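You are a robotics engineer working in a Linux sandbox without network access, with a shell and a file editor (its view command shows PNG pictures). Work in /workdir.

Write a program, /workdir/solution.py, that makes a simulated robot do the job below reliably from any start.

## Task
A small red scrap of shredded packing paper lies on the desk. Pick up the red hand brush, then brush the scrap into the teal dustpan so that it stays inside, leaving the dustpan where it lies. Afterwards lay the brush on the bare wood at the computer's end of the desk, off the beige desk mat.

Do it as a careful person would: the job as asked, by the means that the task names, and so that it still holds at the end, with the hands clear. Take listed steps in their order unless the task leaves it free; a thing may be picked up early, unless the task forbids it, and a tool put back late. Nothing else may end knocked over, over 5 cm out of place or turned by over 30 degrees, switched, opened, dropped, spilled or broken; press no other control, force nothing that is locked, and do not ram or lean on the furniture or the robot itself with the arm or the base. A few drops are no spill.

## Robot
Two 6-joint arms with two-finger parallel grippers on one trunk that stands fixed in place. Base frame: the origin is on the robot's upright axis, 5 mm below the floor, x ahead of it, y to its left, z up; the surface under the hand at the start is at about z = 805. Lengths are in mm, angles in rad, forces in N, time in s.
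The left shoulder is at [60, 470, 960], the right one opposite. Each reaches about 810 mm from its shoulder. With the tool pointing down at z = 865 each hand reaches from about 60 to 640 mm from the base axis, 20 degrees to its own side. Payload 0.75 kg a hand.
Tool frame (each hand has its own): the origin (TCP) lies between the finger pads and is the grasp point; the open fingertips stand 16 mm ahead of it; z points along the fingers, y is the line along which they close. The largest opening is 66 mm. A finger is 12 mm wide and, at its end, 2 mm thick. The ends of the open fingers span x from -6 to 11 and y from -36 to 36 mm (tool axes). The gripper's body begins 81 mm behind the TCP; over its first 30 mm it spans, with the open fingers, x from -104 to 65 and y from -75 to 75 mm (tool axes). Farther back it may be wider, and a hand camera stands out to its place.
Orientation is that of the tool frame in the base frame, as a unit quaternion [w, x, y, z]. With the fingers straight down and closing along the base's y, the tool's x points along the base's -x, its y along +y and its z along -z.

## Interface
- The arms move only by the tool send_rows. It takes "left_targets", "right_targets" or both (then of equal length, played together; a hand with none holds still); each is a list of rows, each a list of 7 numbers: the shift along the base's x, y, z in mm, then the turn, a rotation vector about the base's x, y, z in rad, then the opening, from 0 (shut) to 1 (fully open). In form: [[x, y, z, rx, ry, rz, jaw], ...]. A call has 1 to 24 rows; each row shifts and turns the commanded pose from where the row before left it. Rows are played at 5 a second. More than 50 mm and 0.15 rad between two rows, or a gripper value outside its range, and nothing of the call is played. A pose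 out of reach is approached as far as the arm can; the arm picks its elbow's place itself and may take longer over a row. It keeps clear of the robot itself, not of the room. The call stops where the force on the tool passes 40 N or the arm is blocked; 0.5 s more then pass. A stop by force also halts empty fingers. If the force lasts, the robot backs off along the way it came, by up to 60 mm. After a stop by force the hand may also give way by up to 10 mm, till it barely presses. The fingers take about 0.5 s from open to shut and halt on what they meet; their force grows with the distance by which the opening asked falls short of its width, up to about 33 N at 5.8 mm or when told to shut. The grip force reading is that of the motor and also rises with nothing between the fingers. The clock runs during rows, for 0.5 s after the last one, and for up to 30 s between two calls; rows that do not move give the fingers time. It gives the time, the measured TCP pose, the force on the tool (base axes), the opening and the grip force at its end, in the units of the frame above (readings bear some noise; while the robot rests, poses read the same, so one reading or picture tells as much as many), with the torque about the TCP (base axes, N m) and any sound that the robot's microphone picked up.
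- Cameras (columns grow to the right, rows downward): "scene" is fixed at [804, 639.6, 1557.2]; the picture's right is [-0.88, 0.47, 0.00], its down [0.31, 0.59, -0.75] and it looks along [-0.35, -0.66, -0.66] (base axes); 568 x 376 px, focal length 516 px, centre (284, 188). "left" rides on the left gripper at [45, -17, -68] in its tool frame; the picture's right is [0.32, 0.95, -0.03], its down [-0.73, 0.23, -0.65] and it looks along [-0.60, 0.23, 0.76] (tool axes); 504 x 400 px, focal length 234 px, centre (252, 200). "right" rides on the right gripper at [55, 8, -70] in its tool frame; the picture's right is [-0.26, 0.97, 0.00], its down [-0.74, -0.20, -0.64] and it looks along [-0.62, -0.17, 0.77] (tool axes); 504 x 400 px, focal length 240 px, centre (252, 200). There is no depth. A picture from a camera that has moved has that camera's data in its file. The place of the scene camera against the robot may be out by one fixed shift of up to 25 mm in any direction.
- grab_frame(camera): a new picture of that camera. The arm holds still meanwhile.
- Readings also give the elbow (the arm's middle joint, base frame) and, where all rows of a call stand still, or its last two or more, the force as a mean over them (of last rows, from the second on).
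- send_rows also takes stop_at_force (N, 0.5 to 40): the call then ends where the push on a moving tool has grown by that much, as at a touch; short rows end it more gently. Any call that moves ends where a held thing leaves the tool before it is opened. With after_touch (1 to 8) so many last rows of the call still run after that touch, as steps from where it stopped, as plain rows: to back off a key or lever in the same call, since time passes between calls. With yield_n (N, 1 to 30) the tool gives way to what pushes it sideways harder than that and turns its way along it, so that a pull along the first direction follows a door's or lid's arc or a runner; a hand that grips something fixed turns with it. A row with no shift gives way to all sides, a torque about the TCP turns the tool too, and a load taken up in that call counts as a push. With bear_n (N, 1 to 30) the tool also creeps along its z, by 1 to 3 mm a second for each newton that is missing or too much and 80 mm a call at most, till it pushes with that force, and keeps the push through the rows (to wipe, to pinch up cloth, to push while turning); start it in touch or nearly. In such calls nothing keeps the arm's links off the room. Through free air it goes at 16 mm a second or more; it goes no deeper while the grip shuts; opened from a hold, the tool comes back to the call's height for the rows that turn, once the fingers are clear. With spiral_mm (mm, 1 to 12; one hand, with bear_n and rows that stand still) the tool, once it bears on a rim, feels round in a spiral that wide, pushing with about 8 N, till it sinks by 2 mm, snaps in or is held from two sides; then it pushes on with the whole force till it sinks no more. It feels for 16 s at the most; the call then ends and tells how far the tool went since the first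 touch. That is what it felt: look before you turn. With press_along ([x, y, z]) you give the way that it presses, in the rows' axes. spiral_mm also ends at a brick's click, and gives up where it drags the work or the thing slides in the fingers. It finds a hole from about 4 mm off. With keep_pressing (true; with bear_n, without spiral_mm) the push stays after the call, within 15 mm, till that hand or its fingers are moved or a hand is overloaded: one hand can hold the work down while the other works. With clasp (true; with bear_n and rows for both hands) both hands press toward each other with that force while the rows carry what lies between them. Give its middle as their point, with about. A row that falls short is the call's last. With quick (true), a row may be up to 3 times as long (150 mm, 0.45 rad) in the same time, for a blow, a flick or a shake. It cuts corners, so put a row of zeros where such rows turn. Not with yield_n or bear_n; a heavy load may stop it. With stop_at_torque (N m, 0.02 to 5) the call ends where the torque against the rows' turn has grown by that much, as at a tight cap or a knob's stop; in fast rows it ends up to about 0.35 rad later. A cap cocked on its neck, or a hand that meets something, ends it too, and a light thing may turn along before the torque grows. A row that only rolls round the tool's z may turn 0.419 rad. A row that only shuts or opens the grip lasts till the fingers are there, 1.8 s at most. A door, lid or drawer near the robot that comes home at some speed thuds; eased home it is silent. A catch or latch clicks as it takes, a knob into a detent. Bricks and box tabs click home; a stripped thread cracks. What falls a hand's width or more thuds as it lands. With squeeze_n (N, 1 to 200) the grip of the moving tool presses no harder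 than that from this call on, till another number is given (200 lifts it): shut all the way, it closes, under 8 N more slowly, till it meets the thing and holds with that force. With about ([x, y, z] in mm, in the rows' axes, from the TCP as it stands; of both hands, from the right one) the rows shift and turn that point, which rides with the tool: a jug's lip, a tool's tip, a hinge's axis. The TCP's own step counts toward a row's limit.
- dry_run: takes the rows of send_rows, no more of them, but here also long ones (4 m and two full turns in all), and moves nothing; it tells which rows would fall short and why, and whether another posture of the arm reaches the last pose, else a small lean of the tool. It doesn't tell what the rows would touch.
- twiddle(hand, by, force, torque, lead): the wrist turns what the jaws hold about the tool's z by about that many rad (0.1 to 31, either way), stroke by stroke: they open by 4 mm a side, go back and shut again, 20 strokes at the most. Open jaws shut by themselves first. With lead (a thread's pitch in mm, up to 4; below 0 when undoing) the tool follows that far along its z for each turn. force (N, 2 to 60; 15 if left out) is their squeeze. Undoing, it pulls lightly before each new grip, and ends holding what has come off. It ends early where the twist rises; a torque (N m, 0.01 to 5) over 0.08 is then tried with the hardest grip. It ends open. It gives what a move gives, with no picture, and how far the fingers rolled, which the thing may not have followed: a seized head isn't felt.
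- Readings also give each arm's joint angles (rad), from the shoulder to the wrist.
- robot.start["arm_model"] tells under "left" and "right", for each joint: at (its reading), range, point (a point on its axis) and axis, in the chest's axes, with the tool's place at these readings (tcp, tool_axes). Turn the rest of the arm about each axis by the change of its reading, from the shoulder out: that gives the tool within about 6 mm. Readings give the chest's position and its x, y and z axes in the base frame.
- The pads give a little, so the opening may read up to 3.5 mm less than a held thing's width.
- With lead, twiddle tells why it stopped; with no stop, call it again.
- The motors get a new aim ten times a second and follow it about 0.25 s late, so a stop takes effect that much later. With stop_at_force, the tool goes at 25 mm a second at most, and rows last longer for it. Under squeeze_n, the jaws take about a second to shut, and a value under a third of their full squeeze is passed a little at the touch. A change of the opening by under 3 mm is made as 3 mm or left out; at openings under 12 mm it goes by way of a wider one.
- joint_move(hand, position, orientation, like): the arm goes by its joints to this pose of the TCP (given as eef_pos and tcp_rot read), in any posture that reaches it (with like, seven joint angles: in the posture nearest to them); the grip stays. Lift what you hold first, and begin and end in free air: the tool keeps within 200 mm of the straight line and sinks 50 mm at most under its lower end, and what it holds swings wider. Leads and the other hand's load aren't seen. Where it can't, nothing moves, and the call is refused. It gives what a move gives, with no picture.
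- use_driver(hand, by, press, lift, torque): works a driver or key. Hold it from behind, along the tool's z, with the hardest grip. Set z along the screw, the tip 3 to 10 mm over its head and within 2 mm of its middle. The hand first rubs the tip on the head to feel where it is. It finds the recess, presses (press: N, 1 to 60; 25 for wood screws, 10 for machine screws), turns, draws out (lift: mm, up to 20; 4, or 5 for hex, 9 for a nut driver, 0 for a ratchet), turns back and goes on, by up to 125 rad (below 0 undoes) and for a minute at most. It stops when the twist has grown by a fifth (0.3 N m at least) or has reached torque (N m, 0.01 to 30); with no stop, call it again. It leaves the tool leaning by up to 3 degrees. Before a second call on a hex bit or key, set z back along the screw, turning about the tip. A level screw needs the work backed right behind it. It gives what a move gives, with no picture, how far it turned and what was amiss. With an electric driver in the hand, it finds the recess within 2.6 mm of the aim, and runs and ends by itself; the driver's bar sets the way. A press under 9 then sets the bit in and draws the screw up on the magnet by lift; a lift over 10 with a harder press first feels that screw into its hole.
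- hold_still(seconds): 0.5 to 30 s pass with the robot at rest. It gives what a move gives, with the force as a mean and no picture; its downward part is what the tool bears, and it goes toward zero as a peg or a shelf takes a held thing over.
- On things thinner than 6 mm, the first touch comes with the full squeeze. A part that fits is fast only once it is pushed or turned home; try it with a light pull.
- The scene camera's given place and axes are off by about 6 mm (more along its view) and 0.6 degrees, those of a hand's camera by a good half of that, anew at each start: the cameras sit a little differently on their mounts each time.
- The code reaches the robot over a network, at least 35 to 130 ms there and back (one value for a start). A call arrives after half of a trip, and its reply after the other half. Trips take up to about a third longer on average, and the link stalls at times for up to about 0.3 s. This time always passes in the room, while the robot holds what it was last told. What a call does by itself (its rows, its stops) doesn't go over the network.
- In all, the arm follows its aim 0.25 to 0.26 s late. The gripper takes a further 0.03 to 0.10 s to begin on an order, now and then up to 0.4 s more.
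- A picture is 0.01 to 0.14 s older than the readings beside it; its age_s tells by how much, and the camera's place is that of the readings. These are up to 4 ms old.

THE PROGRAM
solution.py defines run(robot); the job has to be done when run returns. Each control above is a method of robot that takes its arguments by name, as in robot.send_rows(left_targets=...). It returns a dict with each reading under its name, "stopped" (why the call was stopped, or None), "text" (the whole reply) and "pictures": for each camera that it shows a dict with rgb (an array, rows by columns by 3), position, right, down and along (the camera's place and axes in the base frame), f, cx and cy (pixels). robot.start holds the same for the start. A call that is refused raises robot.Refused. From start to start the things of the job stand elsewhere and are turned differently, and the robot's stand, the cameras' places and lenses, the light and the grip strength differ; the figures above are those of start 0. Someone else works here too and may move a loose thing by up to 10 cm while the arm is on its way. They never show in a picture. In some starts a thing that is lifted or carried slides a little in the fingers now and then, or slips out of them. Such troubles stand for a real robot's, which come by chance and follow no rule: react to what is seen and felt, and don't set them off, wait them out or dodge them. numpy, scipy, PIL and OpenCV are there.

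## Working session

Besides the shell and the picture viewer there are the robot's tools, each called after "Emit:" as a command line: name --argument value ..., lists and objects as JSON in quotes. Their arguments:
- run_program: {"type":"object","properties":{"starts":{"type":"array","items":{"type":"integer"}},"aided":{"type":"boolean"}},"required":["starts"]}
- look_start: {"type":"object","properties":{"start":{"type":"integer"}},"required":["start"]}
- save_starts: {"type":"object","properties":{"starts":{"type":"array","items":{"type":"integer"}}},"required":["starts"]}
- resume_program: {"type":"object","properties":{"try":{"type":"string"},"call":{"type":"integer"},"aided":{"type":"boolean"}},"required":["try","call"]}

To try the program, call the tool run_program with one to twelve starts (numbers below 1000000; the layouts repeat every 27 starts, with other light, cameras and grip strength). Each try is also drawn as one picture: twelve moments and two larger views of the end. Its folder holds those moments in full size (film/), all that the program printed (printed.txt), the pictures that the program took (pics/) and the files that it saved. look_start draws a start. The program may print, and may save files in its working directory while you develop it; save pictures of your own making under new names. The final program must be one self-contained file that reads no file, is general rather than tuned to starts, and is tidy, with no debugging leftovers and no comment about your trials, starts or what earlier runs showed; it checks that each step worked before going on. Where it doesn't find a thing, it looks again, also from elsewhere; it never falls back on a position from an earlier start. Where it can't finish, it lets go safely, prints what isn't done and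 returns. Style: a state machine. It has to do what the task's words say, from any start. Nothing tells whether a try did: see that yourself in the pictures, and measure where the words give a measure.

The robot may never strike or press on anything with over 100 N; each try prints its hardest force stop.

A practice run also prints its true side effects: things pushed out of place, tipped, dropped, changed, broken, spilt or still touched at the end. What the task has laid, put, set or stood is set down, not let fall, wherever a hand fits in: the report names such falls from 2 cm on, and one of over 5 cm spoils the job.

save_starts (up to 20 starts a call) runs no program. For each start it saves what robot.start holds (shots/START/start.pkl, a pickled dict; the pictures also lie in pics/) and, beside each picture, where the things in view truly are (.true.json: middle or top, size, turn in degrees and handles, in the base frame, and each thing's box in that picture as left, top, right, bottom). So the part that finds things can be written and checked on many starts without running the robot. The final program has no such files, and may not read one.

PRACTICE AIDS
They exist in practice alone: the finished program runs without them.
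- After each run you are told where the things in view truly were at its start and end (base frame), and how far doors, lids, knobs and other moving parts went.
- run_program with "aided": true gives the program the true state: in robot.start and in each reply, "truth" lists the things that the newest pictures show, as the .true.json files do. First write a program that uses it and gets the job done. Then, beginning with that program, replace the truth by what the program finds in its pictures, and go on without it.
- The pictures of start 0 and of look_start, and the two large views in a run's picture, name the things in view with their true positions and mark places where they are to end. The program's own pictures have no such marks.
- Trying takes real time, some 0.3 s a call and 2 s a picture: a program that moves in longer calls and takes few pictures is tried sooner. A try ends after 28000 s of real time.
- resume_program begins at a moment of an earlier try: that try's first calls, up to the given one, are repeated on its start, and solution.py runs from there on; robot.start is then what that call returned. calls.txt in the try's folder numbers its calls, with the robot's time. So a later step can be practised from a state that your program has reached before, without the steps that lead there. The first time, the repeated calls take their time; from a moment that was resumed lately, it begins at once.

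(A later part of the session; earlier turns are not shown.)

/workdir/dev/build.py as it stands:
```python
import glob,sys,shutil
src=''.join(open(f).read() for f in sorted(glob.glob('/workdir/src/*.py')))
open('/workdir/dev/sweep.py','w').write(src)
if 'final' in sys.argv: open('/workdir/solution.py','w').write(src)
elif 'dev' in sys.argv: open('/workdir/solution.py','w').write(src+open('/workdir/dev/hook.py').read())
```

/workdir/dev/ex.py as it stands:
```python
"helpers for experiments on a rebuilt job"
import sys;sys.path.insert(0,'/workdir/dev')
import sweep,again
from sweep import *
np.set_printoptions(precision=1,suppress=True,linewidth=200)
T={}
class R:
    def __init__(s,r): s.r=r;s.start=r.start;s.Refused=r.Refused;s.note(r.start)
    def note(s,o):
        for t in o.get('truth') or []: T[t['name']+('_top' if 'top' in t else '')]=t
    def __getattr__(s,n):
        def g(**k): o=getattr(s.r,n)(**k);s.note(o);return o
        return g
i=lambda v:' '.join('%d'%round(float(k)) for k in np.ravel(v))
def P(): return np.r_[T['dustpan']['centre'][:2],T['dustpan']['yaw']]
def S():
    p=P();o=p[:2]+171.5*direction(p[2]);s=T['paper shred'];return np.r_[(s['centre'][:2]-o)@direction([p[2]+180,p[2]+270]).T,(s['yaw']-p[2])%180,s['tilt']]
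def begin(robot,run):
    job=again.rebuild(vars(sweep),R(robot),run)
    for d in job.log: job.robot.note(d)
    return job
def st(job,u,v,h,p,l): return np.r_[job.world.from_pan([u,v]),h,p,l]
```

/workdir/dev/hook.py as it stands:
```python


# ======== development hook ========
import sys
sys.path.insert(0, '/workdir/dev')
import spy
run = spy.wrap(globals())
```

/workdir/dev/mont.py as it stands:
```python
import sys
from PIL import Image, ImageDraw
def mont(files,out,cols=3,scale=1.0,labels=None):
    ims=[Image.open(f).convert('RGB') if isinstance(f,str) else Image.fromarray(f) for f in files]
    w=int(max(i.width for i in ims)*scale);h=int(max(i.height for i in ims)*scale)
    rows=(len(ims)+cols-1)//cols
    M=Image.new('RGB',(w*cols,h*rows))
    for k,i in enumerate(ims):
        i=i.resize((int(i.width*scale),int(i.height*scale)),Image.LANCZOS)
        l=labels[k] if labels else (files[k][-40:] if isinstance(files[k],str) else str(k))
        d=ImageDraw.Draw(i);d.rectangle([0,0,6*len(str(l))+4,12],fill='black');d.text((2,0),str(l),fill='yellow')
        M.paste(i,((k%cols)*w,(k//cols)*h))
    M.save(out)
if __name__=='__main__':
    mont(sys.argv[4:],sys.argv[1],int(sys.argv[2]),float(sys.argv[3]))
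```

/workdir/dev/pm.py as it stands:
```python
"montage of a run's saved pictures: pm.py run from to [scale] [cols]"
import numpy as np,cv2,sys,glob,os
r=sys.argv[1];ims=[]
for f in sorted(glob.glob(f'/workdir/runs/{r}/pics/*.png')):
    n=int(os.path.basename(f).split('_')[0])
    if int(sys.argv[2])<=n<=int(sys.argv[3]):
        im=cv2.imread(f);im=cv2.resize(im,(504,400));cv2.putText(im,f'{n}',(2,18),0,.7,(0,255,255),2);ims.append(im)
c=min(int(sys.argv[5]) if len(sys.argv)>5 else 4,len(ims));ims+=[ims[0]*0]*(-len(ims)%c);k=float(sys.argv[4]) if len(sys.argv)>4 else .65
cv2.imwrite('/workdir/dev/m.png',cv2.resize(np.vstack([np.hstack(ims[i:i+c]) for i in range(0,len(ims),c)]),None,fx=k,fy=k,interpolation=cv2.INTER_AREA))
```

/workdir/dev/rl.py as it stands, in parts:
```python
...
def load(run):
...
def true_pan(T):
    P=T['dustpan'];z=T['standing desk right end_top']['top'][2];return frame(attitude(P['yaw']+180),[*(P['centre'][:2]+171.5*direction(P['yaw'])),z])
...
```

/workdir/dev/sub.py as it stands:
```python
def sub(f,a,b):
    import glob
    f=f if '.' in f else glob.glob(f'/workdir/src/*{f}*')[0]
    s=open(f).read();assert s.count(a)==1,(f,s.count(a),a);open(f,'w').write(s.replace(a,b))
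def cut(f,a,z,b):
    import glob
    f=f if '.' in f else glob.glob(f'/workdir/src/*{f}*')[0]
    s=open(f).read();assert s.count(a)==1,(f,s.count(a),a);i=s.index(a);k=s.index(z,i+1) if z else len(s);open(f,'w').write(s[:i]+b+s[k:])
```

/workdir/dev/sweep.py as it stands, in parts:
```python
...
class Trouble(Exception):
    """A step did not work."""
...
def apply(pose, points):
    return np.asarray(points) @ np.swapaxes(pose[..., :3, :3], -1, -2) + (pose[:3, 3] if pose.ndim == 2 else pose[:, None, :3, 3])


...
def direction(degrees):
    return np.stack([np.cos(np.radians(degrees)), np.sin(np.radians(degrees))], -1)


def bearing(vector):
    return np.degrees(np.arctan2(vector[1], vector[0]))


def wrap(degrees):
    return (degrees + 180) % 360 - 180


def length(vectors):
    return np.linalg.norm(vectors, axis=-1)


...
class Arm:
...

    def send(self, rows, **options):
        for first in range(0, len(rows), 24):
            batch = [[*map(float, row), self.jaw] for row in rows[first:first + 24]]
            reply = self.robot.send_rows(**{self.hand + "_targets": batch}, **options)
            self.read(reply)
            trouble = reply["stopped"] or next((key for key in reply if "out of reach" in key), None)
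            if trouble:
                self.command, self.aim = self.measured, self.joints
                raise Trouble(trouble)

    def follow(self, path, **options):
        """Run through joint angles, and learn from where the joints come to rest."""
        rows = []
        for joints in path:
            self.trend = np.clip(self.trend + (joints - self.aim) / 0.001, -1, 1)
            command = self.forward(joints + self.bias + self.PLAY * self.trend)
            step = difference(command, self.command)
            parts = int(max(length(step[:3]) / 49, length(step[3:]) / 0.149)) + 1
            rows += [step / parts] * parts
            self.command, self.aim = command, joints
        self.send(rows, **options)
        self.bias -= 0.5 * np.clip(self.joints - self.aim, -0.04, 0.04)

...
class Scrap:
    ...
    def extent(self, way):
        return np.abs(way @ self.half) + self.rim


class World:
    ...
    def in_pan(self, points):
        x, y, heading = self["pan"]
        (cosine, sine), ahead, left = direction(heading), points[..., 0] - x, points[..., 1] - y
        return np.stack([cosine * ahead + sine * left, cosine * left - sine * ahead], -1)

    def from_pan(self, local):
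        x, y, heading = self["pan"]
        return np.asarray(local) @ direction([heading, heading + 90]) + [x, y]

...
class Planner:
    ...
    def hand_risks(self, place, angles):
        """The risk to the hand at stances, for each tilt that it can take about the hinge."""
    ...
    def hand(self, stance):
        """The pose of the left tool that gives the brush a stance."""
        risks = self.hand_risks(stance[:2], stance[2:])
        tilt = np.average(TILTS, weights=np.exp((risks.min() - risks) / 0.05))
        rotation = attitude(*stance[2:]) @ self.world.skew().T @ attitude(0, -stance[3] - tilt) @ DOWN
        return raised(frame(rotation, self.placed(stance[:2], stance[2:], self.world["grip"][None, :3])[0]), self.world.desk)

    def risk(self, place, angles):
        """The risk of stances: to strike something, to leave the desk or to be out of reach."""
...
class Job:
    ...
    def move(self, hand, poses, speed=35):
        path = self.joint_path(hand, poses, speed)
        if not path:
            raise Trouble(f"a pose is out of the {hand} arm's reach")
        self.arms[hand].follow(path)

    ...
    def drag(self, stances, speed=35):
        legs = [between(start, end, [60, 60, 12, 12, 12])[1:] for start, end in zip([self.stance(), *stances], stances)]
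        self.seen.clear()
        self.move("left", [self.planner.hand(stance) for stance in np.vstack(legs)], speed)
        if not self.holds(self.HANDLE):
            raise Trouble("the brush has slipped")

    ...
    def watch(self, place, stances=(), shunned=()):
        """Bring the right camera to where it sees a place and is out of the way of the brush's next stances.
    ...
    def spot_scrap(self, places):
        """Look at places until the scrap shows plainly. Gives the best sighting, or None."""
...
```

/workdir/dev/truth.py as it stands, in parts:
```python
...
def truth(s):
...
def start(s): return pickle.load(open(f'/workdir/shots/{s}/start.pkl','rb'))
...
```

```bash
cd /workdir; cat dev/sub.py; python - <<'E'
import sys;sys.path.insert(0,'dev')
from sub import *
sub('arm','''    def follow(self, path, **options):''','''    def follow(self, path, quick=False):''')
sub('arm','''length(step[3:]) / 0.149)) + 1''','''length(step[3:]) / 0.149) / (3 if quick else 1)) + 1''')
sub('arm','''        self.send(rows, **options)
        self.bias''','''        self.send(rows, quick)
        self.bias''')
sub('arm','''    def send(self, rows, **options):''','''    def send(self, rows, quick=False):''')
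sub('arm','''batch}, **options)''','''batch}, quick=quick)''')
sub('job','''        self.arms[hand].follow(path)''','''        self.arms[hand].follow(path, quick=speed > 48)''')
E
python dev/build.py
cat > solution.py <<'E'
import sys;sys.path.insert(0,'/workdir/dev')
from ex import *
import pickle,traceback
CASES={175:('032_start70',[-7,5],[115,45],-72,14,-13),110:('032_start78',[-51,26],[115,70],-67,6,-21),143:('032_start70',[-12,1],[115,45],-61,10,-16)}
SP=85
def run(robot):
  try:
    name,s0,tg,h,p,a=CASES[min(CASES,key=lambda t:abs(t-robot.start['t']))]
    j=begin(robot,name);w=j.world;pl=j.planner
    j.scrap=Scrap(w.from_pan(s0),np.zeros(2));j.scrap=j.spot_scrap([j.scrap.place]*2) or j.scrap
    s=j.scrap.place;tg=w.from_pan(tg);way=(tg-s)/length(tg-s);side=np.sign(wrap(bearing(way)-h));t=s-a*direction(h)
    A=np.r_[t-way*(24+j.scrap.extent(way)),h,p,-side*22];B=np.r_[t+tg-s-5*way,A[2:]];W=np.r_[B[:2]-way*40,h,p,side*22]
    j.watch(tg,[A,B,W]);j.drag([A]);p0=P();print('before',S())
    j.move('left',[pl.hand(B)],SP);j.drag([W]);j.scrap=Scrap(tg,j.scrap.half);sc=j.spot_scrap([tg,s,tg])
    print('after',S(),sc and w.in_pan(sc.place),'dpan',P()-p0,w['grip'])
  except Exception: print(traceback.format_exc()[-300:])
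E
```

```text
def sub(f,a,b):
    import glob
    f=f if '.' in f else glob.glob(f'/workdir/src/*{f}*')[0]
    s=open(f).read();assert s.count(a)==1,(f,s.count(a),a);open(f,'w').write(s.replace(a,b))
def cut(f,a,z,b):
    import glob
    f=f if '.' in f else glob.glob(f'/workdir/src/*{f}*')[0]
    s=open(f).read();assert s.count(a)==1,(f,s.count(a),a);i=s.index(a);k=s.index(z,i+1) if z else len(s);open(f,'w').write(s[:i]+b+s[k:])
```

Emit:
resume_program --try "032_start70" --call 91

```text
start 70: the program ran to its end; ended at 197 s after 13 calls; force stops 0; side effects: hand brush is still touched; picture: runs/034_start70/film.png
truly, at the start (base frame, mm): hand brush middle [416.0, 133.0, 847.0], turned -93.0 degrees; paper shred middle [329.0, 21.0, 807.0], turned 57.0 degrees; dustpan top [541.0, -218.0, 811.0], turned 0.0 degrees; standing desk right end top [493.0, -132.0, 806.0], turned -93.0 degrees; dustpan middle [503.0, -218.0, 837.0], turned 0.0 degrees; mouse middle [573.0, 246.0, 829.0], turned -105.0 degrees; computer glass door middle [469.0, -520.0, 931.0], turned to 0.0 degrees (shut 0.0, open 100.0); desk keyboard second control key middle [571.0, 393.0, 835.0], slid to -0.0 (shut 0.0, open 4.0); desk keyboard menu key middle [571.0, 417.0, 835.0], slid to -0.0 (shut 0.0, open 4.0); desk keyboard second shift key middle [590.0, 407.0, 835.0], slid to -0.0 (shut 0.0, open 4.0)
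truly, at the end (base frame, mm): hand brush middle [592.0, -139.0, 869.0], turned -76.0 degrees; dustpan top [541.0, -218.0, 811.0], turned 0.0 degrees; standing desk right end top [493.0, -132.0, 806.0], turned -93.0 degrees; dustpan middle [503.0, -218.0, 838.0], turned 0.0 degrees; mini radio power button middle [810.0, 38.0, 983.0], slid to -0.0 (shut 0.0, open 2.0); mini radio tuning dial middle [802.0, 49.0, 1017.0], turned to 0.0 degrees (shut 0.0, open 270.0); keycap box middle [830.0, -138.0, 860.0], turned -85.0 degrees; mouse middle [573.0, 246.0, 829.0], turned -105.0 degrees; mini radio middle [843.0, 71.0, 1002.0], turned -93.0 degrees; spare keyboard middle [790.0, 204.0, 896.0], turned -93.0 degrees; computer glass door middle [469.0, -520.0, 931.0], turned to 0.0 degrees (shut 0.0, open 100.0); desk keyboard second control key middle [571.0, 393.0, 836.0], slid to -0.0 (shut 0.0, open 4.0); desk keyboard second shift key middle [590.0, 407.0, 835.0], slid to -0.0 (shut 0.0, open 4.0)
truly, parts that move: computer glass door turns from 0 (shut) to 100 (open) degrees: 0 at the start, 0 to 0 on the way, 0 at the end; desk keyboard second control key slides from 0 (shut) to 4 (open) mm: -0 at the start, -0 to -0 on the way, -0 at the end; desk keyboard menu key slides from 0 (shut) to 4 (open) mm: -0 at the start, -0 to -0 on the way, -0 at the end; desk keyboard second shift key slides from 0 (shut) to 4 (open) mm: -0 at the start, -0 to -0 on the way, -0 at the end; desk keyboard slash key slides from 0 (shut) to 4 (open) mm: -0 at the start, -0 to -0 on the way, -0 at the end; mini radio tuning dial turns from 0 (shut) to 270 (open) degrees: 0 at the start, 0 to 0 on the way, 0 at the end; mini radio power button slides from 0 (shut) to 2 (open) mm: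 -0 at the start, -0 to -0 on the way, -0 at the end; desk keyboard semicolon key slides from 0 (shut) to 4 (open) mm: -0 at the start, -0 to -0 on the way, -0 at the end
before [-6.5  5.  98.   0. ]
after [-6.5  5.  98.   0. ] None dpan [0. 0. 0.] [-254.8   -0.8   59.1   -0.8    2.9]
```

Emit:
resume_program --try "032_start78" --call 57

```text
start 78: the program ran to its end; ended at 130 s after 11 calls; force stops 0; side effects: hand brush is still touched; picture: runs/035_start78/film.png
truly, at the start (base frame, mm): hand brush middle [450.0, 258.0, 838.0], turned -88.0 degrees; paper shred middle [407.0, 94.0, 797.0], turned -122.0 degrees; dustpan top [575.0, -52.0, 801.0], turned -2.0 degrees; standing desk right end top [550.0, 2.0, 796.0], turned -88.0 degrees; desk sitting height button middle [288.0, -112.0, 733.0], slid to -0.0 (shut 0.0, open 2.0); desk standing height button middle [289.0, -141.0, 733.0], slid to -0.0 (shut 0.0, open 2.0); dustpan middle [537.0, -51.0, 827.0], turned -2.0 degrees; computer glass door middle [561.0, -388.0, 921.0], turned to 0.0 degrees (shut 0.0, open 100.0); mouse middle [597.0, 385.0, 819.0], turned -100.0 degrees
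truly, at the end (base frame, mm): hand brush middle [607.0, -3.0, 844.0], turned -68.0 degrees; paper shred middle [683.0, -133.0, 802.0], turned -25.0 degrees; dustpan top [575.0, -52.0, 801.0], turned -2.0 degrees; standing desk right end top [550.0, 2.0, 796.0], turned -88.0 degrees; dustpan middle [537.0, -51.0, 828.0], turned -2.0 degrees; mouse middle [597.0, 385.0, 819.0], turned -100.0 degrees; keycap box middle [877.0, 20.0, 850.0], turned -75.0 degrees; mini radio tuning dial middle [843.0, 209.0, 1007.0], turned to 0.0 degrees (shut 0.0, open 270.0); computer glass door middle [561.0, -388.0, 921.0], turned to 0.0 degrees (shut 0.0, open 100.0); spare keyboard middle [816.0, 362.0, 886.0], turned -88.0 degrees; mini radio middle [882.0, 235.0, 992.0], turned -88.0 degrees; desk keyboard second control key middle [581.0, 531.0, 826.0], slid to -0.0 (shut 0.0, open 4.0); desk keyboard backslash key middle [638.0, 538.0, 826.0], slid to -0.0 (shut 0.0, open 4.0); desk keyboard enter key middle [618.0, 544.0, 825.0], slid to -0.0 (shut 0.0, open 4.0); desk keyboard second shift key middle [599.0, 547.0, 826.0], slid to -0.0 (shut 0.0, open 4.0); desk keyboard backspace key middle [657.0, 544.0, 826.0], slid to -0.0 (shut 0.0, open 4.0)
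truly, parts that move: desk sitting height button slides from 0 (shut) to 2 (open) mm: -0 at the start, -0 to -0 on the way, -0 at the end; desk standing height button slides from 0 (shut) to 2 (open) mm: -0 at the start, -0 to -0 on the way, -0 at the end; computer glass door turns from 0 (shut) to 100 (open) degrees: 0 at the start, 0 to 0 on the way, 0 at the end; desk keyboard second control key slides from 0 (shut) to 4 (open) mm: -0 at the start, -0 to -0 on the way, -0 at the end; desk keyboard second shift key slides from 0 (shut) to 4 (open) mm: -0 at the start, -0 to -0 on the way, -0 at the end; desk keyboard enter key slides from 0 (shut) to 4 (open) mm: -0 at the start, -0 to -0 on the way, -0 at the end; desk keyboard backslash key slides from 0 (shut) to 4 (open) mm: -0 at the start, -0 to -0 on the way, -0 at the end; mini radio tuning dial turns from 0 (shut) to 270 (open) degrees: 0 at the start, 0 to 0 on the way, 0 at the end
before [ -15.4 -178.6   88.     0. ]
after [ -15.4 -178.6   88.     0. ] None dpan [0. 0. 0.] [-256.4   -2.1   61.8   -0.4    2.2]
```

Emit:
resume_program --try "032_start70" --call 74

```text
start 70: the program ran to its end; ended at 165 s after 13 calls; force stops 0; side effects: hand brush is still touched; picture: runs/036_start70/film.png
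truly, at the start (base frame, mm): hand brush middle [416.0, 133.0, 847.0], turned -93.0 degrees; paper shred middle [329.0, 21.0, 807.0], turned 57.0 degrees; dustpan top [541.0, -218.0, 811.0], turned 0.0 degrees; standing desk right end top [493.0, -132.0, 806.0], turned -93.0 degrees; dustpan middle [503.0, -218.0, 837.0], turned 0.0 degrees; mouse middle [573.0, 246.0, 829.0], turned -105.0 degrees; computer glass door middle [469.0, -520.0, 931.0], turned to 0.0 degrees (shut 0.0, open 100.0); desk keyboard second control key middle [571.0, 393.0, 835.0], slid to -0.0 (shut 0.0, open 4.0); desk keyboard menu key middle [571.0, 417.0, 835.0], slid to -0.0 (shut 0.0, open 4.0); desk keyboard second shift key middle [590.0, 407.0, 835.0], slid to -0.0 (shut 0.0, open 4.0)
truly, at the end (base frame, mm): hand brush middle [563.0, -134.0, 864.0], turned -63.0 degrees; paper shred middle [468.0, -325.0, 811.0], turned 66.0 degrees; dustpan top [541.0, -218.0, 811.0], turned 0.0 degrees; standing desk right end top [493.0, -132.0, 806.0], turned -93.0 degrees; dustpan middle [503.0, -218.0, 838.0], turned 0.0 degrees; mouse middle [573.0, 246.0, 829.0], turned -105.0 degrees; mini radio power button middle [810.0, 38.0, 983.0], slid to -0.0 (shut 0.0, open 2.0); mini radio tuning dial middle [802.0, 49.0, 1017.0], turned to 0.0 degrees (shut 0.0, open 270.0); keycap box middle [830.0, -138.0, 860.0], turned -85.0 degrees; mini radio middle [843.0, 71.0, 1002.0], turned -93.0 degrees; spare keyboard middle [790.0, 204.0, 896.0], turned -93.0 degrees; computer glass door middle [469.0, -520.0, 931.0], turned to 0.0 degrees (shut 0.0, open 100.0); desk keyboard second control key middle [571.0, 393.0, 836.0], slid to -0.0 (shut 0.0, open 4.0); desk keyboard second shift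 key middle [590.0, 407.0, 835.0], slid to -0.0 (shut 0.0, open 4.0)
truly, parts that move: computer glass door turns from 0 (shut) to 100 (open) degrees: 0 at the start, 0 to 0 on the way, 0 at the end; desk keyboard second control key slides from 0 (shut) to 4 (open) mm: -0 at the start, -0 to -0 on the way, -0 at the end; desk keyboard menu key slides from 0 (shut) to 4 (open) mm: -0 at the start, -0 to -0 on the way, -0 at the end; desk keyboard second shift key slides from 0 (shut) to 4 (open) mm: -0 at the start, -0 to -0 on the way, -0 at the end; desk keyboard slash key slides from 0 (shut) to 4 (open) mm: -0 at the start, -0 to -0 on the way, -0 at the end; mini radio tuning dial turns from 0 (shut) to 270 (open) degrees: 0 at the start, 0 to 0 on the way, 0 at the end; mini radio power button slides from 0 (shut) to 2 (open) mm: -0 at the start, -0 to -0 on the way, -0 at the end; desk keyboard semicolon key slides from 0 (shut) to 4 (open) mm: -0 at the start, -0 to -0 on the way, -0 at the end
before [-10.5   2.  108.    0. ]
after [-10.5   2.  108.    0. ] [205.8 105.6] dpan [0. 0. 0.] [-254.2   -0.9   61.6   -0.7    2.6]
```

```bash
cd /workdir; python - <<'E'
import cv2,glob,numpy as np
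rows=[]
for r in ('034_start70','035_start78','036_start70'):
    fs=sorted(glob.glob(f'runs/{r}/pics/*.png'))[-4:]
    ims=[cv2.imread(f) for f in fs]
    ims+=[ims[0]*0]*(4-len(ims));rows.append(np.hstack(ims))
cv2.imwrite('dev/m.png',cv2.resize(np.vstack(rows),None,fx=.8,fy=.8,interpolation=cv2.INTER_AREA))
E
tail -14 runs/034_start70/calls.txt
```

```text
91 175.7 s send_rows
92 181.6 s grab_frame
93 183.3 s send_rows
94 183.5 s grab_frame
95 184.8 s send_rows
96 185.7 s send_rows
97 187.1 s send_rows
98 189.4 s send_rows
99 190.9 s send_rows
100 191.1 s grab_frame
101 195.2 s send_rows
102 195.3 s grab_frame
103 196.7 s send_rows
104 196.8 s grab_frame
```

View /workdir/dev/m.png

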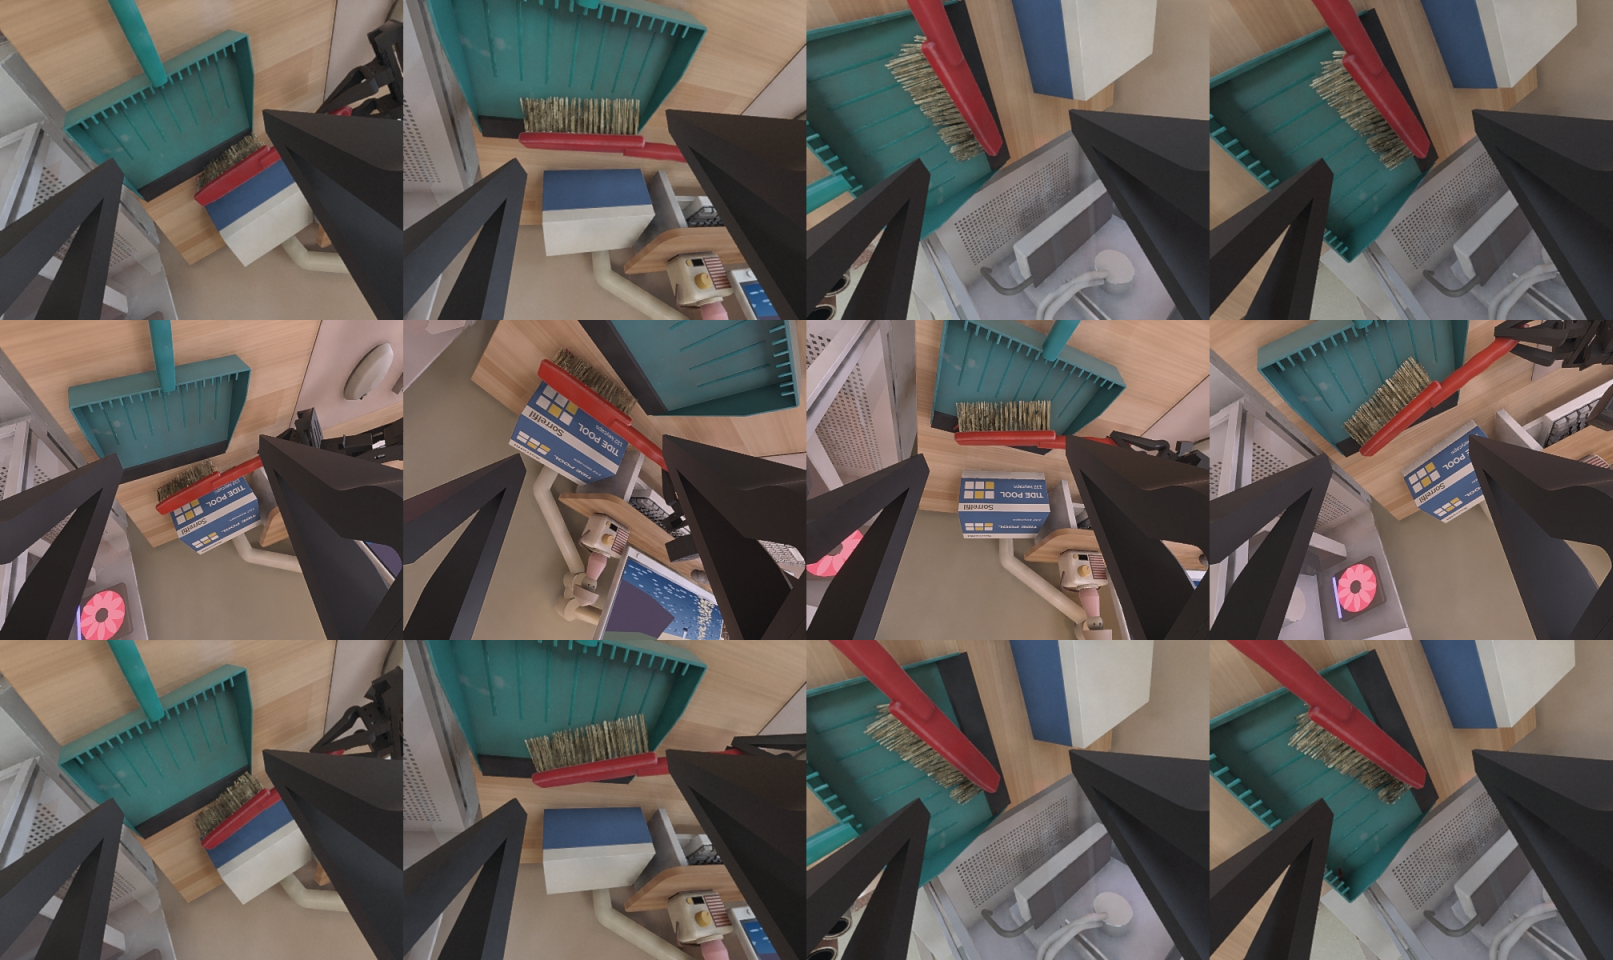

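```bash
cd /workdir
cat > solution.py <<'E'
import sys;sys.path.insert(0,'/workdir/dev')
from ex import *
import pickle,traceback
def run(robot):
  out=[]
  try:
    j=begin(robot,'032_start78');rng=np.random.default_rng(2);w=j.world;pl=j.planner
    j.scrap=Scrap(w.from_pan([-51,26]),np.zeros(2))
    def find():
        sc=j.spot_scrap([j.scrap.place]*3+[w.from_pan([130,30])])
        if not sc: raise Trouble('lost')
        j.scrap=sc
    def swung(B,turn,p=-2):
        heel=B[:2]-150*direction(B[2]);return np.r_[heel+150*direction(B[2]+turn),B[2]+turn,p,0]
    def stroke(tg,h,p,a,l,d,first=False):
        s=j.scrap.place;tg=w.from_pan(tg);way=(tg-s)/length(tg-s);side=np.sign(wrap(bearing(way)-h));t=s-a*direction(h)
        A=np.r_[t-way*(22+j.scrap.extent(way)),h,p,-side*l];B=np.r_[t+tg-s,h,4.5,A[4]];C=np.r_[B[:2]+d*way,h,-1,A[4]];W=swung(C,-side*20)
        if max(pl.hand_risks(k[:2],k[2:]).min() for k in(A,B,W))>2 or pl.risk(C[:2],C[2:])>3: return
        j.watch(tg,[A,B,W])
        if not first: j.drag([np.r_[A[:3],-2,0]],20)
        j.drag([A],20);p0=w['pan'].copy()
        j.drag([B,C],9);j.drag([np.r_[C[:3],-2.5,0],W],20);j.scrap=Scrap(tg,j.scrap.half);find()
        return p0
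    n=0;first=True
    while len(out)<30 and n<3000:
        n+=1;u,v=w.in_pan(j.scrap.place)
        if u>46: break
        if u>2 or v>75:
            stroke([-25,np.clip(45,v-25,v+25)],rng.uniform(-78,-50),6,-19,22,5);continue
        l=rng.choice([12,22]);p,a=6,rng.choice([-16,-24]);h=rng.uniform(-78,-55);sl=rng.uniform(-5,25);u1=rng.choice([0,8,16]);d=rng.choice([10,25])
        vt=v+(u1-u)*np.tan(np.radians(sl))
        a0=(bearing(j.scrap.half)-w['pan'][2])%180;p0=stroke([max(u1,u+3),vt],h,p,a,l,d,first)
        if p0 is None: continue
        first=False
        out.append((l,a,h,u1,d,u,v,a0,*w.in_pan(j.scrap.place),(bearing(j.scrap.half)-w['pan'][2])%180,S()[3],length(w['pan'][:2]-p0[:2])))
        pickle.dump(out,open('res.pkl','wb'))
  except Exception: print(traceback.format_exc()[-300:])
  for o in out: print(i(o))
E
```

```text
(no output)
```

Emit:
resume_program --try "032_start78" --call 57

```text
start 78: the program ran to its end; ended at 168 s after 33 calls; force stops 0; side effects: dustpan was pushed out of place; hand brush is still touched; picture: runs/037_start78/film.png
truly, at the start (base frame, mm): hand brush middle [450.0, 258.0, 838.0], turned -88.0 degrees; paper shred middle [407.0, 94.0, 797.0], turned -122.0 degrees; dustpan top [575.0, -52.0, 801.0], turned -2.0 degrees; standing desk right end top [550.0, 2.0, 796.0], turned -88.0 degrees; desk sitting height button middle [288.0, -112.0, 733.0], slid to -0.0 (shut 0.0, open 2.0); desk standing height button middle [289.0, -141.0, 733.0], slid to -0.0 (shut 0.0, open 2.0); dustpan middle [537.0, -51.0, 827.0], turned -2.0 degrees; computer glass door middle [561.0, -388.0, 921.0], turned to 0.0 degrees (shut 0.0, open 100.0); mouse middle [597.0, 385.0, 819.0], turned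 -100.0 degrees
truly, at the end (base frame, mm): hand brush middle [629.0, -12.0, 841.0], turned -74.0 degrees; dustpan top [586.0, -92.0, 801.0], turned 31.0 degrees; standing desk right end top [550.0, 2.0, 796.0], turned -88.0 degrees; dustpan middle [553.0, -111.0, 828.0], turned 31.0 degrees; mouse middle [597.0, 385.0, 819.0], turned -100.0 degrees; keycap box middle [877.0, 20.0, 850.0], turned -75.0 degrees; mini radio tuning dial middle [843.0, 209.0, 1007.0], turned to 0.0 degrees (shut 0.0, open 270.0); spare keyboard middle [816.0, 362.0, 886.0], turned -88.0 degrees; mini radio middle [882.0, 235.0, 992.0], turned -88.0 degrees; computer glass door middle [561.0, -388.0, 921.0], turned to 0.0 degrees (shut 0.0, open 100.0); desk keyboard second control key middle [581.0, 531.0, 826.0], slid to -0.0 (shut 0.0, open 4.0); desk keyboard backslash key middle [638.0, 538.0, 826.0], slid to -0.0 (shut 0.0, open 4.0); desk keyboard enter key middle [618.0, 544.0, 825.0], slid to -0.0 (shut 0.0, open 4.0); desk keyboard second shift key middle [599.0, 547.0, 825.0], slid to -0.0 (shut 0.0, open 4.0); desk keyboard backspace key middle [657.0, 544.0, 826.0], slid to -0.0 (shut 0.0, open 4.0)
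truly, parts that move: desk sitting height button slides from 0 (shut) to 2 (open) mm: -0 at the start, -0 to -0 on the way, -0 at the end; desk standing height button slides from 0 (shut) to 2 (open) mm: -0 at the start, -0 to -0 on the way, -0 at the end; computer glass door turns from 0 (shut) to 100 (open) degrees: 0 at the start, 0 to 0 on the way, 0 at the end; mini radio power button slides from 0 (shut) to 2 (open) mm: -0 at the start, -0 to -0 on the way, -0 at the end; mini radio tuning dial turns from 0 (shut) to 270 (open) degrees: 0 at the start, 0 to 0 on the way, 0 at the end; monitor power button slides from 0 (shut) to 2 (open) mm: -0 at the start, -0 to -0 on the way, -0 at the end; desk keyboard backslash key slides from 0 (shut) to 4 (open) mm: -0 at the start, -0 to -0 on the way, -0 at the end; desk keyboard second control key slides from 0 (shut) to 4 (open) mm: -0 at the start, -0 to -0 on the way, -0 at the end
;j.drag([np.r_[C[:3],-2.5,0],W],20);j.scrap=Scrap(tg,j.scrap.half);find()
                                                                                      ~~~~^^
  File "solution.py", line 11, in find
    if not sc: raise Trouble('lost')
               ^^^^^^^^^^^^^^^^^^^^^
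sweep.Trouble: lost

22 -16 -71 8 10 -51 26 2 16 64 3 0 0
22 -24 -69 0 10 -12 60 7 38 67 16 0 1
```

```bash
cd /workdir; python - <<'E'
import sys;sys.path.insert(0,'dev')
from sub import *
sub('solution.py',"'032_start78'","'032_start70'")
sub('solution.py',"[-51,26]","[-10.5,2] if robot.start['t']<160 else [-6.5,5]")
cut('solution.py',"        if u>46: break","        l=rng","        if u>3 or len(out)>5: break\n")
sub('solution.py',"u1=rng.choice([0,8,16]);d=rng.choice([10,25])","u1=rng.choice([4,12]);d=rng.choice([15,25])")
E
```

```text
(no output)
```

Emit:
resume_program --try "032_start70" --call 91

```text
start 70: the program ran to its end; ended at 232 s after 32 calls; force stops 0; side effects: hand brush is still touched; picture: runs/038_start70/film.png
truly, at the start (base frame, mm): hand brush middle [416.0, 133.0, 847.0], turned -93.0 degrees; paper shred middle [329.0, 21.0, 807.0], turned 57.0 degrees; dustpan top [541.0, -218.0, 811.0], turned 0.0 degrees; standing desk right end top [493.0, -132.0, 806.0], turned -93.0 degrees; dustpan middle [503.0, -218.0, 837.0], turned 0.0 degrees; mouse middle [573.0, 246.0, 829.0], turned -105.0 degrees; computer glass door middle [469.0, -520.0, 931.0], turned to 0.0 degrees (shut 0.0, open 100.0); desk keyboard second control key middle [571.0, 393.0, 835.0], slid to -0.0 (shut 0.0, open 4.0); desk keyboard menu key middle [571.0, 417.0, 835.0], slid to -0.0 (shut 0.0, open 4.0); desk keyboard second shift key middle [590.0, 407.0, 835.0], slid to -0.0 (shut 0.0, open 4.0)
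truly, at the end (base frame, mm): hand brush middle [581.0, -138.0, 849.0], turned -48.0 degrees; dustpan top [541.0, -217.0, 811.0], turned 1.0 degrees; standing desk right end top [493.0, -132.0, 806.0], turned -93.0 degrees; dustpan middle [503.0, -218.0, 838.0], turned 1.0 degrees; computer glass door middle [469.0, -520.0, 931.0], turned to 0.0 degrees (shut 0.0, open 100.0); mouse middle [573.0, 246.0, 829.0], turned -105.0 degrees; keycap box middle [830.0, -138.0, 860.0], turned -85.0 degrees; mini radio power button middle [810.0, 38.0, 983.0], slid to -0.0 (shut 0.0, open 2.0); mini radio tuning dial middle [802.0, 49.0, 1017.0], turned to 0.0 degrees (shut 0.0, open 270.0); spare keyboard middle [790.0, 204.0, 896.0], turned -93.0 degrees; mini radio middle [843.0, 71.0, 1002.0], turned -93.0 degrees; toadstool figure middle [838.0, 71.0, 1105.0], turned -73.0 degrees; computer middle [697.0, -552.0, 916.0], turned -93.0 degrees
truly, parts that move: computer glass door turns from 0 (shut) to 100 (open) degrees: 0 at the start, 0 to 0 on the way, 0 at the end; desk keyboard second control key slides from 0 (shut) to 4 (open) mm: -0 at the start, -0 to -0 on the way, -0 at the end; desk keyboard menu key slides from 0 (shut) to 4 (open) mm: -0 at the start, -0 to -0 on the way, -0 at the end; desk keyboard second shift key slides from 0 (shut) to 4 (open) mm: -0 at the start, -0 to -0 on the way, -0 at the end; mini radio power button slides from 0 (shut) to 2 (open) mm: -0 at the start, -0 to -0 on the way, -0 at the end; mini radio tuning dial turns from 0 (shut) to 270 (open) degrees: 0 at the start, 0 to 0 on the way, 0 at the end; monitor power button slides from 0 (shut) to 2 (open) mm: -0 at the start, -0 to -0 on the way, -0 at the end
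;j.drag([np.r_[C[:3],-2.5,0],W],20);j.scrap=Scrap(tg,j.scrap.half);find()
                                                                                      ~~~~^^
  File "solution.py", line 11, in find
    if not sc: raise Trouble('lost')
               ^^^^^^^^^^^^^^^^^^^^^
sweep.Trouble: lost

12 -24 -61 12 15 -6 5 179 -6 20 100 0 0
22 -16 -63 4 15 -6 20 100 -3 20 93 0 0
22 -16 -63 4 25 -3 20 93 -3 20 91 0 0
22 -24 -62 4 15 -3 20 91 -3 19 92 0 0
```

```bash
cd /workdir; ls runs/038_start70/pics/*.png | wc -l; python dev/pm.py 038_start70 0 999 .7 4
```

```text
9
```

View /workdir/dev/m.png

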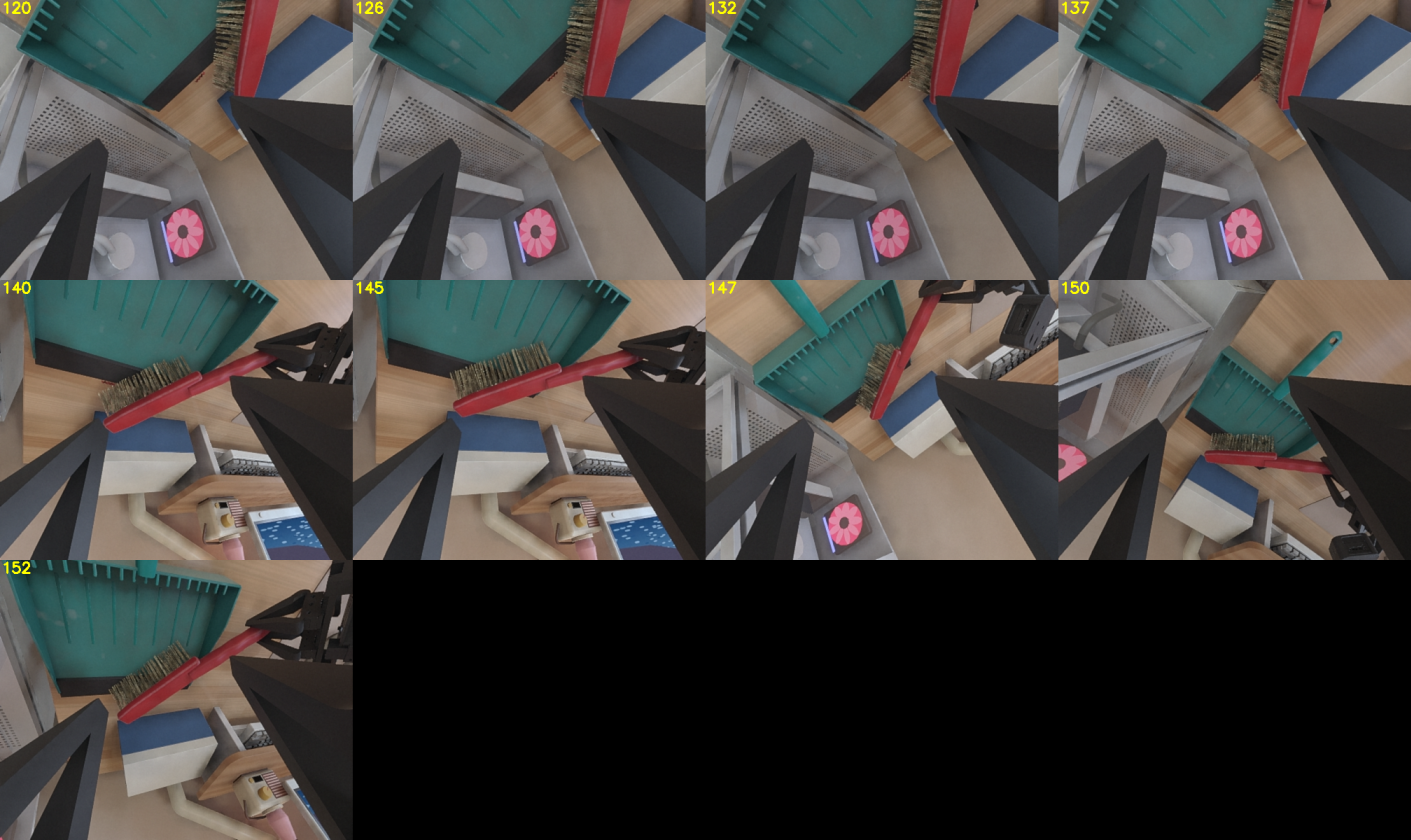

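```bash
cd /workdir
cat dev/tw.py dev/e10.py dev/truth.py; cd dev; python - <<'E'
from truth import *
import numpy as np
for s in (2,3,13,16,19,23,24,25,29,30):
    T=truth(s)
    if s==2: print(list(T)[:40])
E
```

```text
"worlds from truth, and plan drawings"
from rl import *
from truth import truth,start
def world(s):
    T=truth(s);r=Rb();r.start=start(s);arms={h:Arm(r,h) for h in('left','right')};w=World(arms)
    D=T['standing desk right end_top'];a=D['yaw']+90;o=np.array(D['top'][:2]);ex,ey=direction([a,a+90])
    w.reset('desk',D['top'][2]);P=true_pan(T);w.reset('pan',[*P[:2,3],bearing(P[:,0])]);B=true_brush(T);w.reset('brush',[*B[:2,3],bearing(B[:,0]),2])
    w.front=Edge(ex,o@ex-262);w.mat=Edge(-ey,-o@ey-220);w.back=Edge(-ex,-o@ex-250);w.shelf=Edge(-ex,-o@ex-215);w.end=Edge(ey,o@ey-215)
    w.reset('grip',[-253,0,64,0,0]);S=T['paper shred']
    return w,Scrap(np.array(S['centre'][:2]),12*direction(S['yaw']))
F=lambda p:(int(400-p[1]),int(850-p[0]))
def sketch(w):
    im=np.full((750,800,3),255,np.uint8)
    for e in(w.front,w.mat,w.back,w.end):
        c=e.inward*e.offset;t=e.inward[::-1]*[1,-1]*2000;cv2.line(im,F(c-t),F(c+t),(0,0,0),1)
    for l in([[0,122],[205,122],[205,-122],[0,-122]],[[205,12],[342,12],[342,-12],[205,-12]]): cv2.polylines(im,[np.array([F(p) for p in w.from_pan(l)])],False,(0,150,150),3)
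    cv2.polylines(im,[np.array([F(p) for p in w.from_pan([[0,122],[0,-122]])])],False,(0,150,150),1)
    return im
def stance(im,c,col): cv2.line(im,F(c[:2]),F(c[:2]-150*direction(c[2])),col,2);cv2.line(im,F(c[:2]),F(c[:2]-253*direction(c[2])),col,1)
from tw import *
import time
ims=[];ss=list(map(int,sys.argv[1:])) or list(range(27))
for s in ss:
    w,S=world(s);p=Planner(w);t=time.time();c,ch=p.route(S);im=sketch(w)
    print(s,'%.1f %.1fs'%(c,time.time()-t),w.in_pan(S.place).round(),*['| phi%d h%d p%d a%d -> %s'%(STYLES[k.style,0],k.start[2],k.start[3],STYLES[k.style,3],w.in_pan(k.target).round()) for k in ch])
    for k in ch: stance(im,k.start,(0,180,0));stance(im,k.end,(0,0,255));cv2.arrowedLine(im,F(k.scrap),F(k.target),(255,0,0),2)
    ims.append(im)
mont(ims,'/workdir/dev/m.png',min(7,len(ss)),.35 if len(ss)>8 else .6,ss)
import json,pickle
import numpy as np
def truth(s):
    T={}
    for c in ['scene','left','right']:
        j=json.load(open(f'/workdir/shots/{s}/pics/000_{c}.true.json'))
        for t in j['things']:
            n=t['name']+('_top' if 'top' in t else '')
            T.setdefault(n,dict(t))
            if 'box' in t: T[n]['box_'+c]=t['box']
    return T
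def start(s): return pickle.load(open(f'/workdir/shots/{s}/start.pkl','rb'))
if __name__=='__main__':
  names=set()
  import os
  for s in sorted(map(int,os.listdir('/workdir/shots'))):
    T=truth(s);d=start(s);names|=set(T)
    f=lambda t:(t.get('centre',t.get('top')),t['size'],t['yaw'])
    print(s,'B',*f(T['hand brush']),T['hand brush']['tilt'],'S',*f(T['paper shred']),'P',*f(T['dustpan_top']),'D',*f(T['standing desk right end_top']))
  print(names)
['hand brush', 'paper shred', 'dustpan_top', 'standing desk right end_top', 'desk sitting height button', 'desk standing height button', 'mouse', 'dustpan', 'computer glass door', 'desk keyboard second control key', 'desk keyboard menu key', 'desk keyboard second shift key']
```

```bash
cd /workdir/dev; cat > e17.py <<'E'
from rl import *
from truth import *
import glob
np.set_printoptions(precision=0,suppress=True,linewidth=200)
def show(s,T):
    D=T['standing desk right end_top'];a=D['yaw']+90;o=np.array(D['top'][:2]);E=direction([a,a+90]);d=lambda p:(np.array(p)[...,:2]-o)@E.T
    P=true_pan(T);lip=apply(P,[[0,-122,0],[0,122,0]]);B=T.get('keycap box')
    print(s,s%27,'desk',o,round(a),'lip',d(lip).ravel(),'panh',round(wrap(bearing(P[:,0])-a)),'S',d(T['paper shred']['centre']),*(['box',d(B['centre']),B['size'],round(wrap(B['yaw']-a+90))] if B else []))
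for s in (2,3,13,16,19,23,24,25,29,30): show(s,truth(s))
seen=set()
for f in sorted(glob.glob('../runs/*/log.pkl')):
    s=int(f.split('start')[1].split('/')[0])
    if s in seen: continue
    try: L=pickle.load(open(f,'rb'))
    except Exception: continue
    T={}
    for o in L:
        if not isinstance(o,dict): continue
        tr=o.get('truth') or []
        for t in (tr['things'] if isinstance(tr,dict) else tr): T.setdefault(t['name']+('_top' if 'top' in t else ''),t)
    if 'keycap box' in T and 'dustpan' in T: seen.add(s);show(s,T)
E
python e17.py
```

```text
2 2 desk [559. -61.] 0 lip [ 151.   86.  146. -158.] panh 179 S [-226.   60.]
3 3 desk [543. -88.] -1 lip [ 209.   31.  192. -212.] panh 176 S [-204.    0.]
13 13 desk [ 517. -142.] -5 lip [ 177.   27.  156. -216.] panh 175 S [-200.   82.]
16 16 desk [ 493. -132.] -3 lip [ 179.   45.  192. -198.] panh -177 S [-172.  144.]
19 19 desk [ 485. -123.] -5 lip [ 143.   49.  156. -195.] panh -177 S [-200.  -45.]
23 23 desk [520. -98.] -3 lip [ 195.    1.  120. -231.] panh 162 S [-204.  109.]
24 24 desk [550.   2.] 2 lip [ 165.   57.  148. -186.] panh 176 S [-140.   97.]
25 25 desk [506. -98.] 0 lip [ 214.   47.  214. -197.] panh -180 S [-183.  -71.]
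29 2 desk [559. -61.] 0 lip [ 151.   86.  146. -158.] panh 179 S [-226.   60.]
30 3 desk [543. -88.] -1 lip [ 209.   31.  192. -212.] panh 176 S [-204.    0.]
0 0 desk [563. -57.] 5 lip [-123. -165. -114.   79.] panh -2 S [-230.  117.] box [342.   5.] [200.0, 170.0, 108.0] 0
1 1 desk [530. -14.] 6 lip [-167. -151. -116.   88.] panh -12 S [-209.   20.] box [335.  12.] [200.0, 170.0, 108.0] 4
16 16 desk [ 493. -132.] -3 lip [ 179.   45.  192. -198.] panh -177 S [-172.  144.] box [337.  12.] [200.0, 170.0, 108.0] 8
3 3 desk [543. -88.] -1 lip [ 209.   31.  192. -212.] panh 176 S [-204.    0.] box [332.  16.] [200.0, 170.0, 108.0] -2
7 7 desk [534.  38.] 7 lip [-102. -166. -111.   78.] panh 2 S [-190.    8.] box [354. -10.] [200.0, 170.0, 108.0] 16
15 15 desk [536. -57.] 7 lip [-155. -185. -155.   59.] panh 0 S [-195.  -92.] box [336.   8.] [200.0, 170.0, 108.0] -7
11 11 desk [ 517. -106.] -5 lip [-125.   67.  116.  109.] panh -80 S [-129.  -95.] box [329.  13.] [200.0, 170.0, 108.0] 3
2 2 desk [559. -61.] 0 lip [ 151.   86.  146. -158.] panh 179 S [-226.   60.] box [343.  14.] [200.0, 170.0, 108.0] -1
8 8 desk [566. -61.] 3 lip [-121. -161.  -78.   79.] panh -10 S [-155.  -40.] box [342.  12.] [200.0, 170.0, 108.0] 1
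56 2 desk [559. -61.] 0 lip [ 151.   86.  146. -158.] panh 179 S [-226.   60.] box [343.  14.] [200.0, 170.0, 108.0] -1
58 4 desk [552. -60.] 2 lip [ -99. -193. -149.   46.] panh 12 S [-167.   19.] box [341.  14.] [200.0, 170.0, 108.0] 4
59 5 desk [ 484. -118.] 2 lip [-128. -161. -116.   83.] panh -3 S [-204.  157.] box [339.   6.] [200.0, 170.0, 108.0] 0
60 6 desk [ 487. -145.] -3 lip [-114. -170. -131.   73.] panh 4 S [-211.   90.] box [335.  13.] [200.0, 170.0, 108.0] -3
65 11 desk [ 517. -106.] -5 lip [-125.   67.  116.  109.] panh -80 S [-129.  -95.] box [329.  13.] [200.0, 170.0, 108.0] 3
66 12 desk [548. -82.] -2 lip [-133.   73.  106.  124.] panh -78 S [-187.   23.] box [336.  16.] [200.0, 170.0, 108.0] -3
70 16 desk [ 493. -132.] -3 lip [ 179.   45.  192. -198.] panh -177 S [-172.  144.] box [337.  12.] [200.0, 170.0, 108.0] 8
78 24 desk [550.   2.] 2 lip [ 165.   57.  148. -186.] panh 176 S [-140.   97.] box [327.   7.] [200.0, 170.0, 108.0] 13
67 13 desk [ 517. -142.] -5 lip [ 177.   27.  156. -216.] panh 175 S [-200.   82.] box [333.  18.] [200.0, 170.0, 108.0] 1
```

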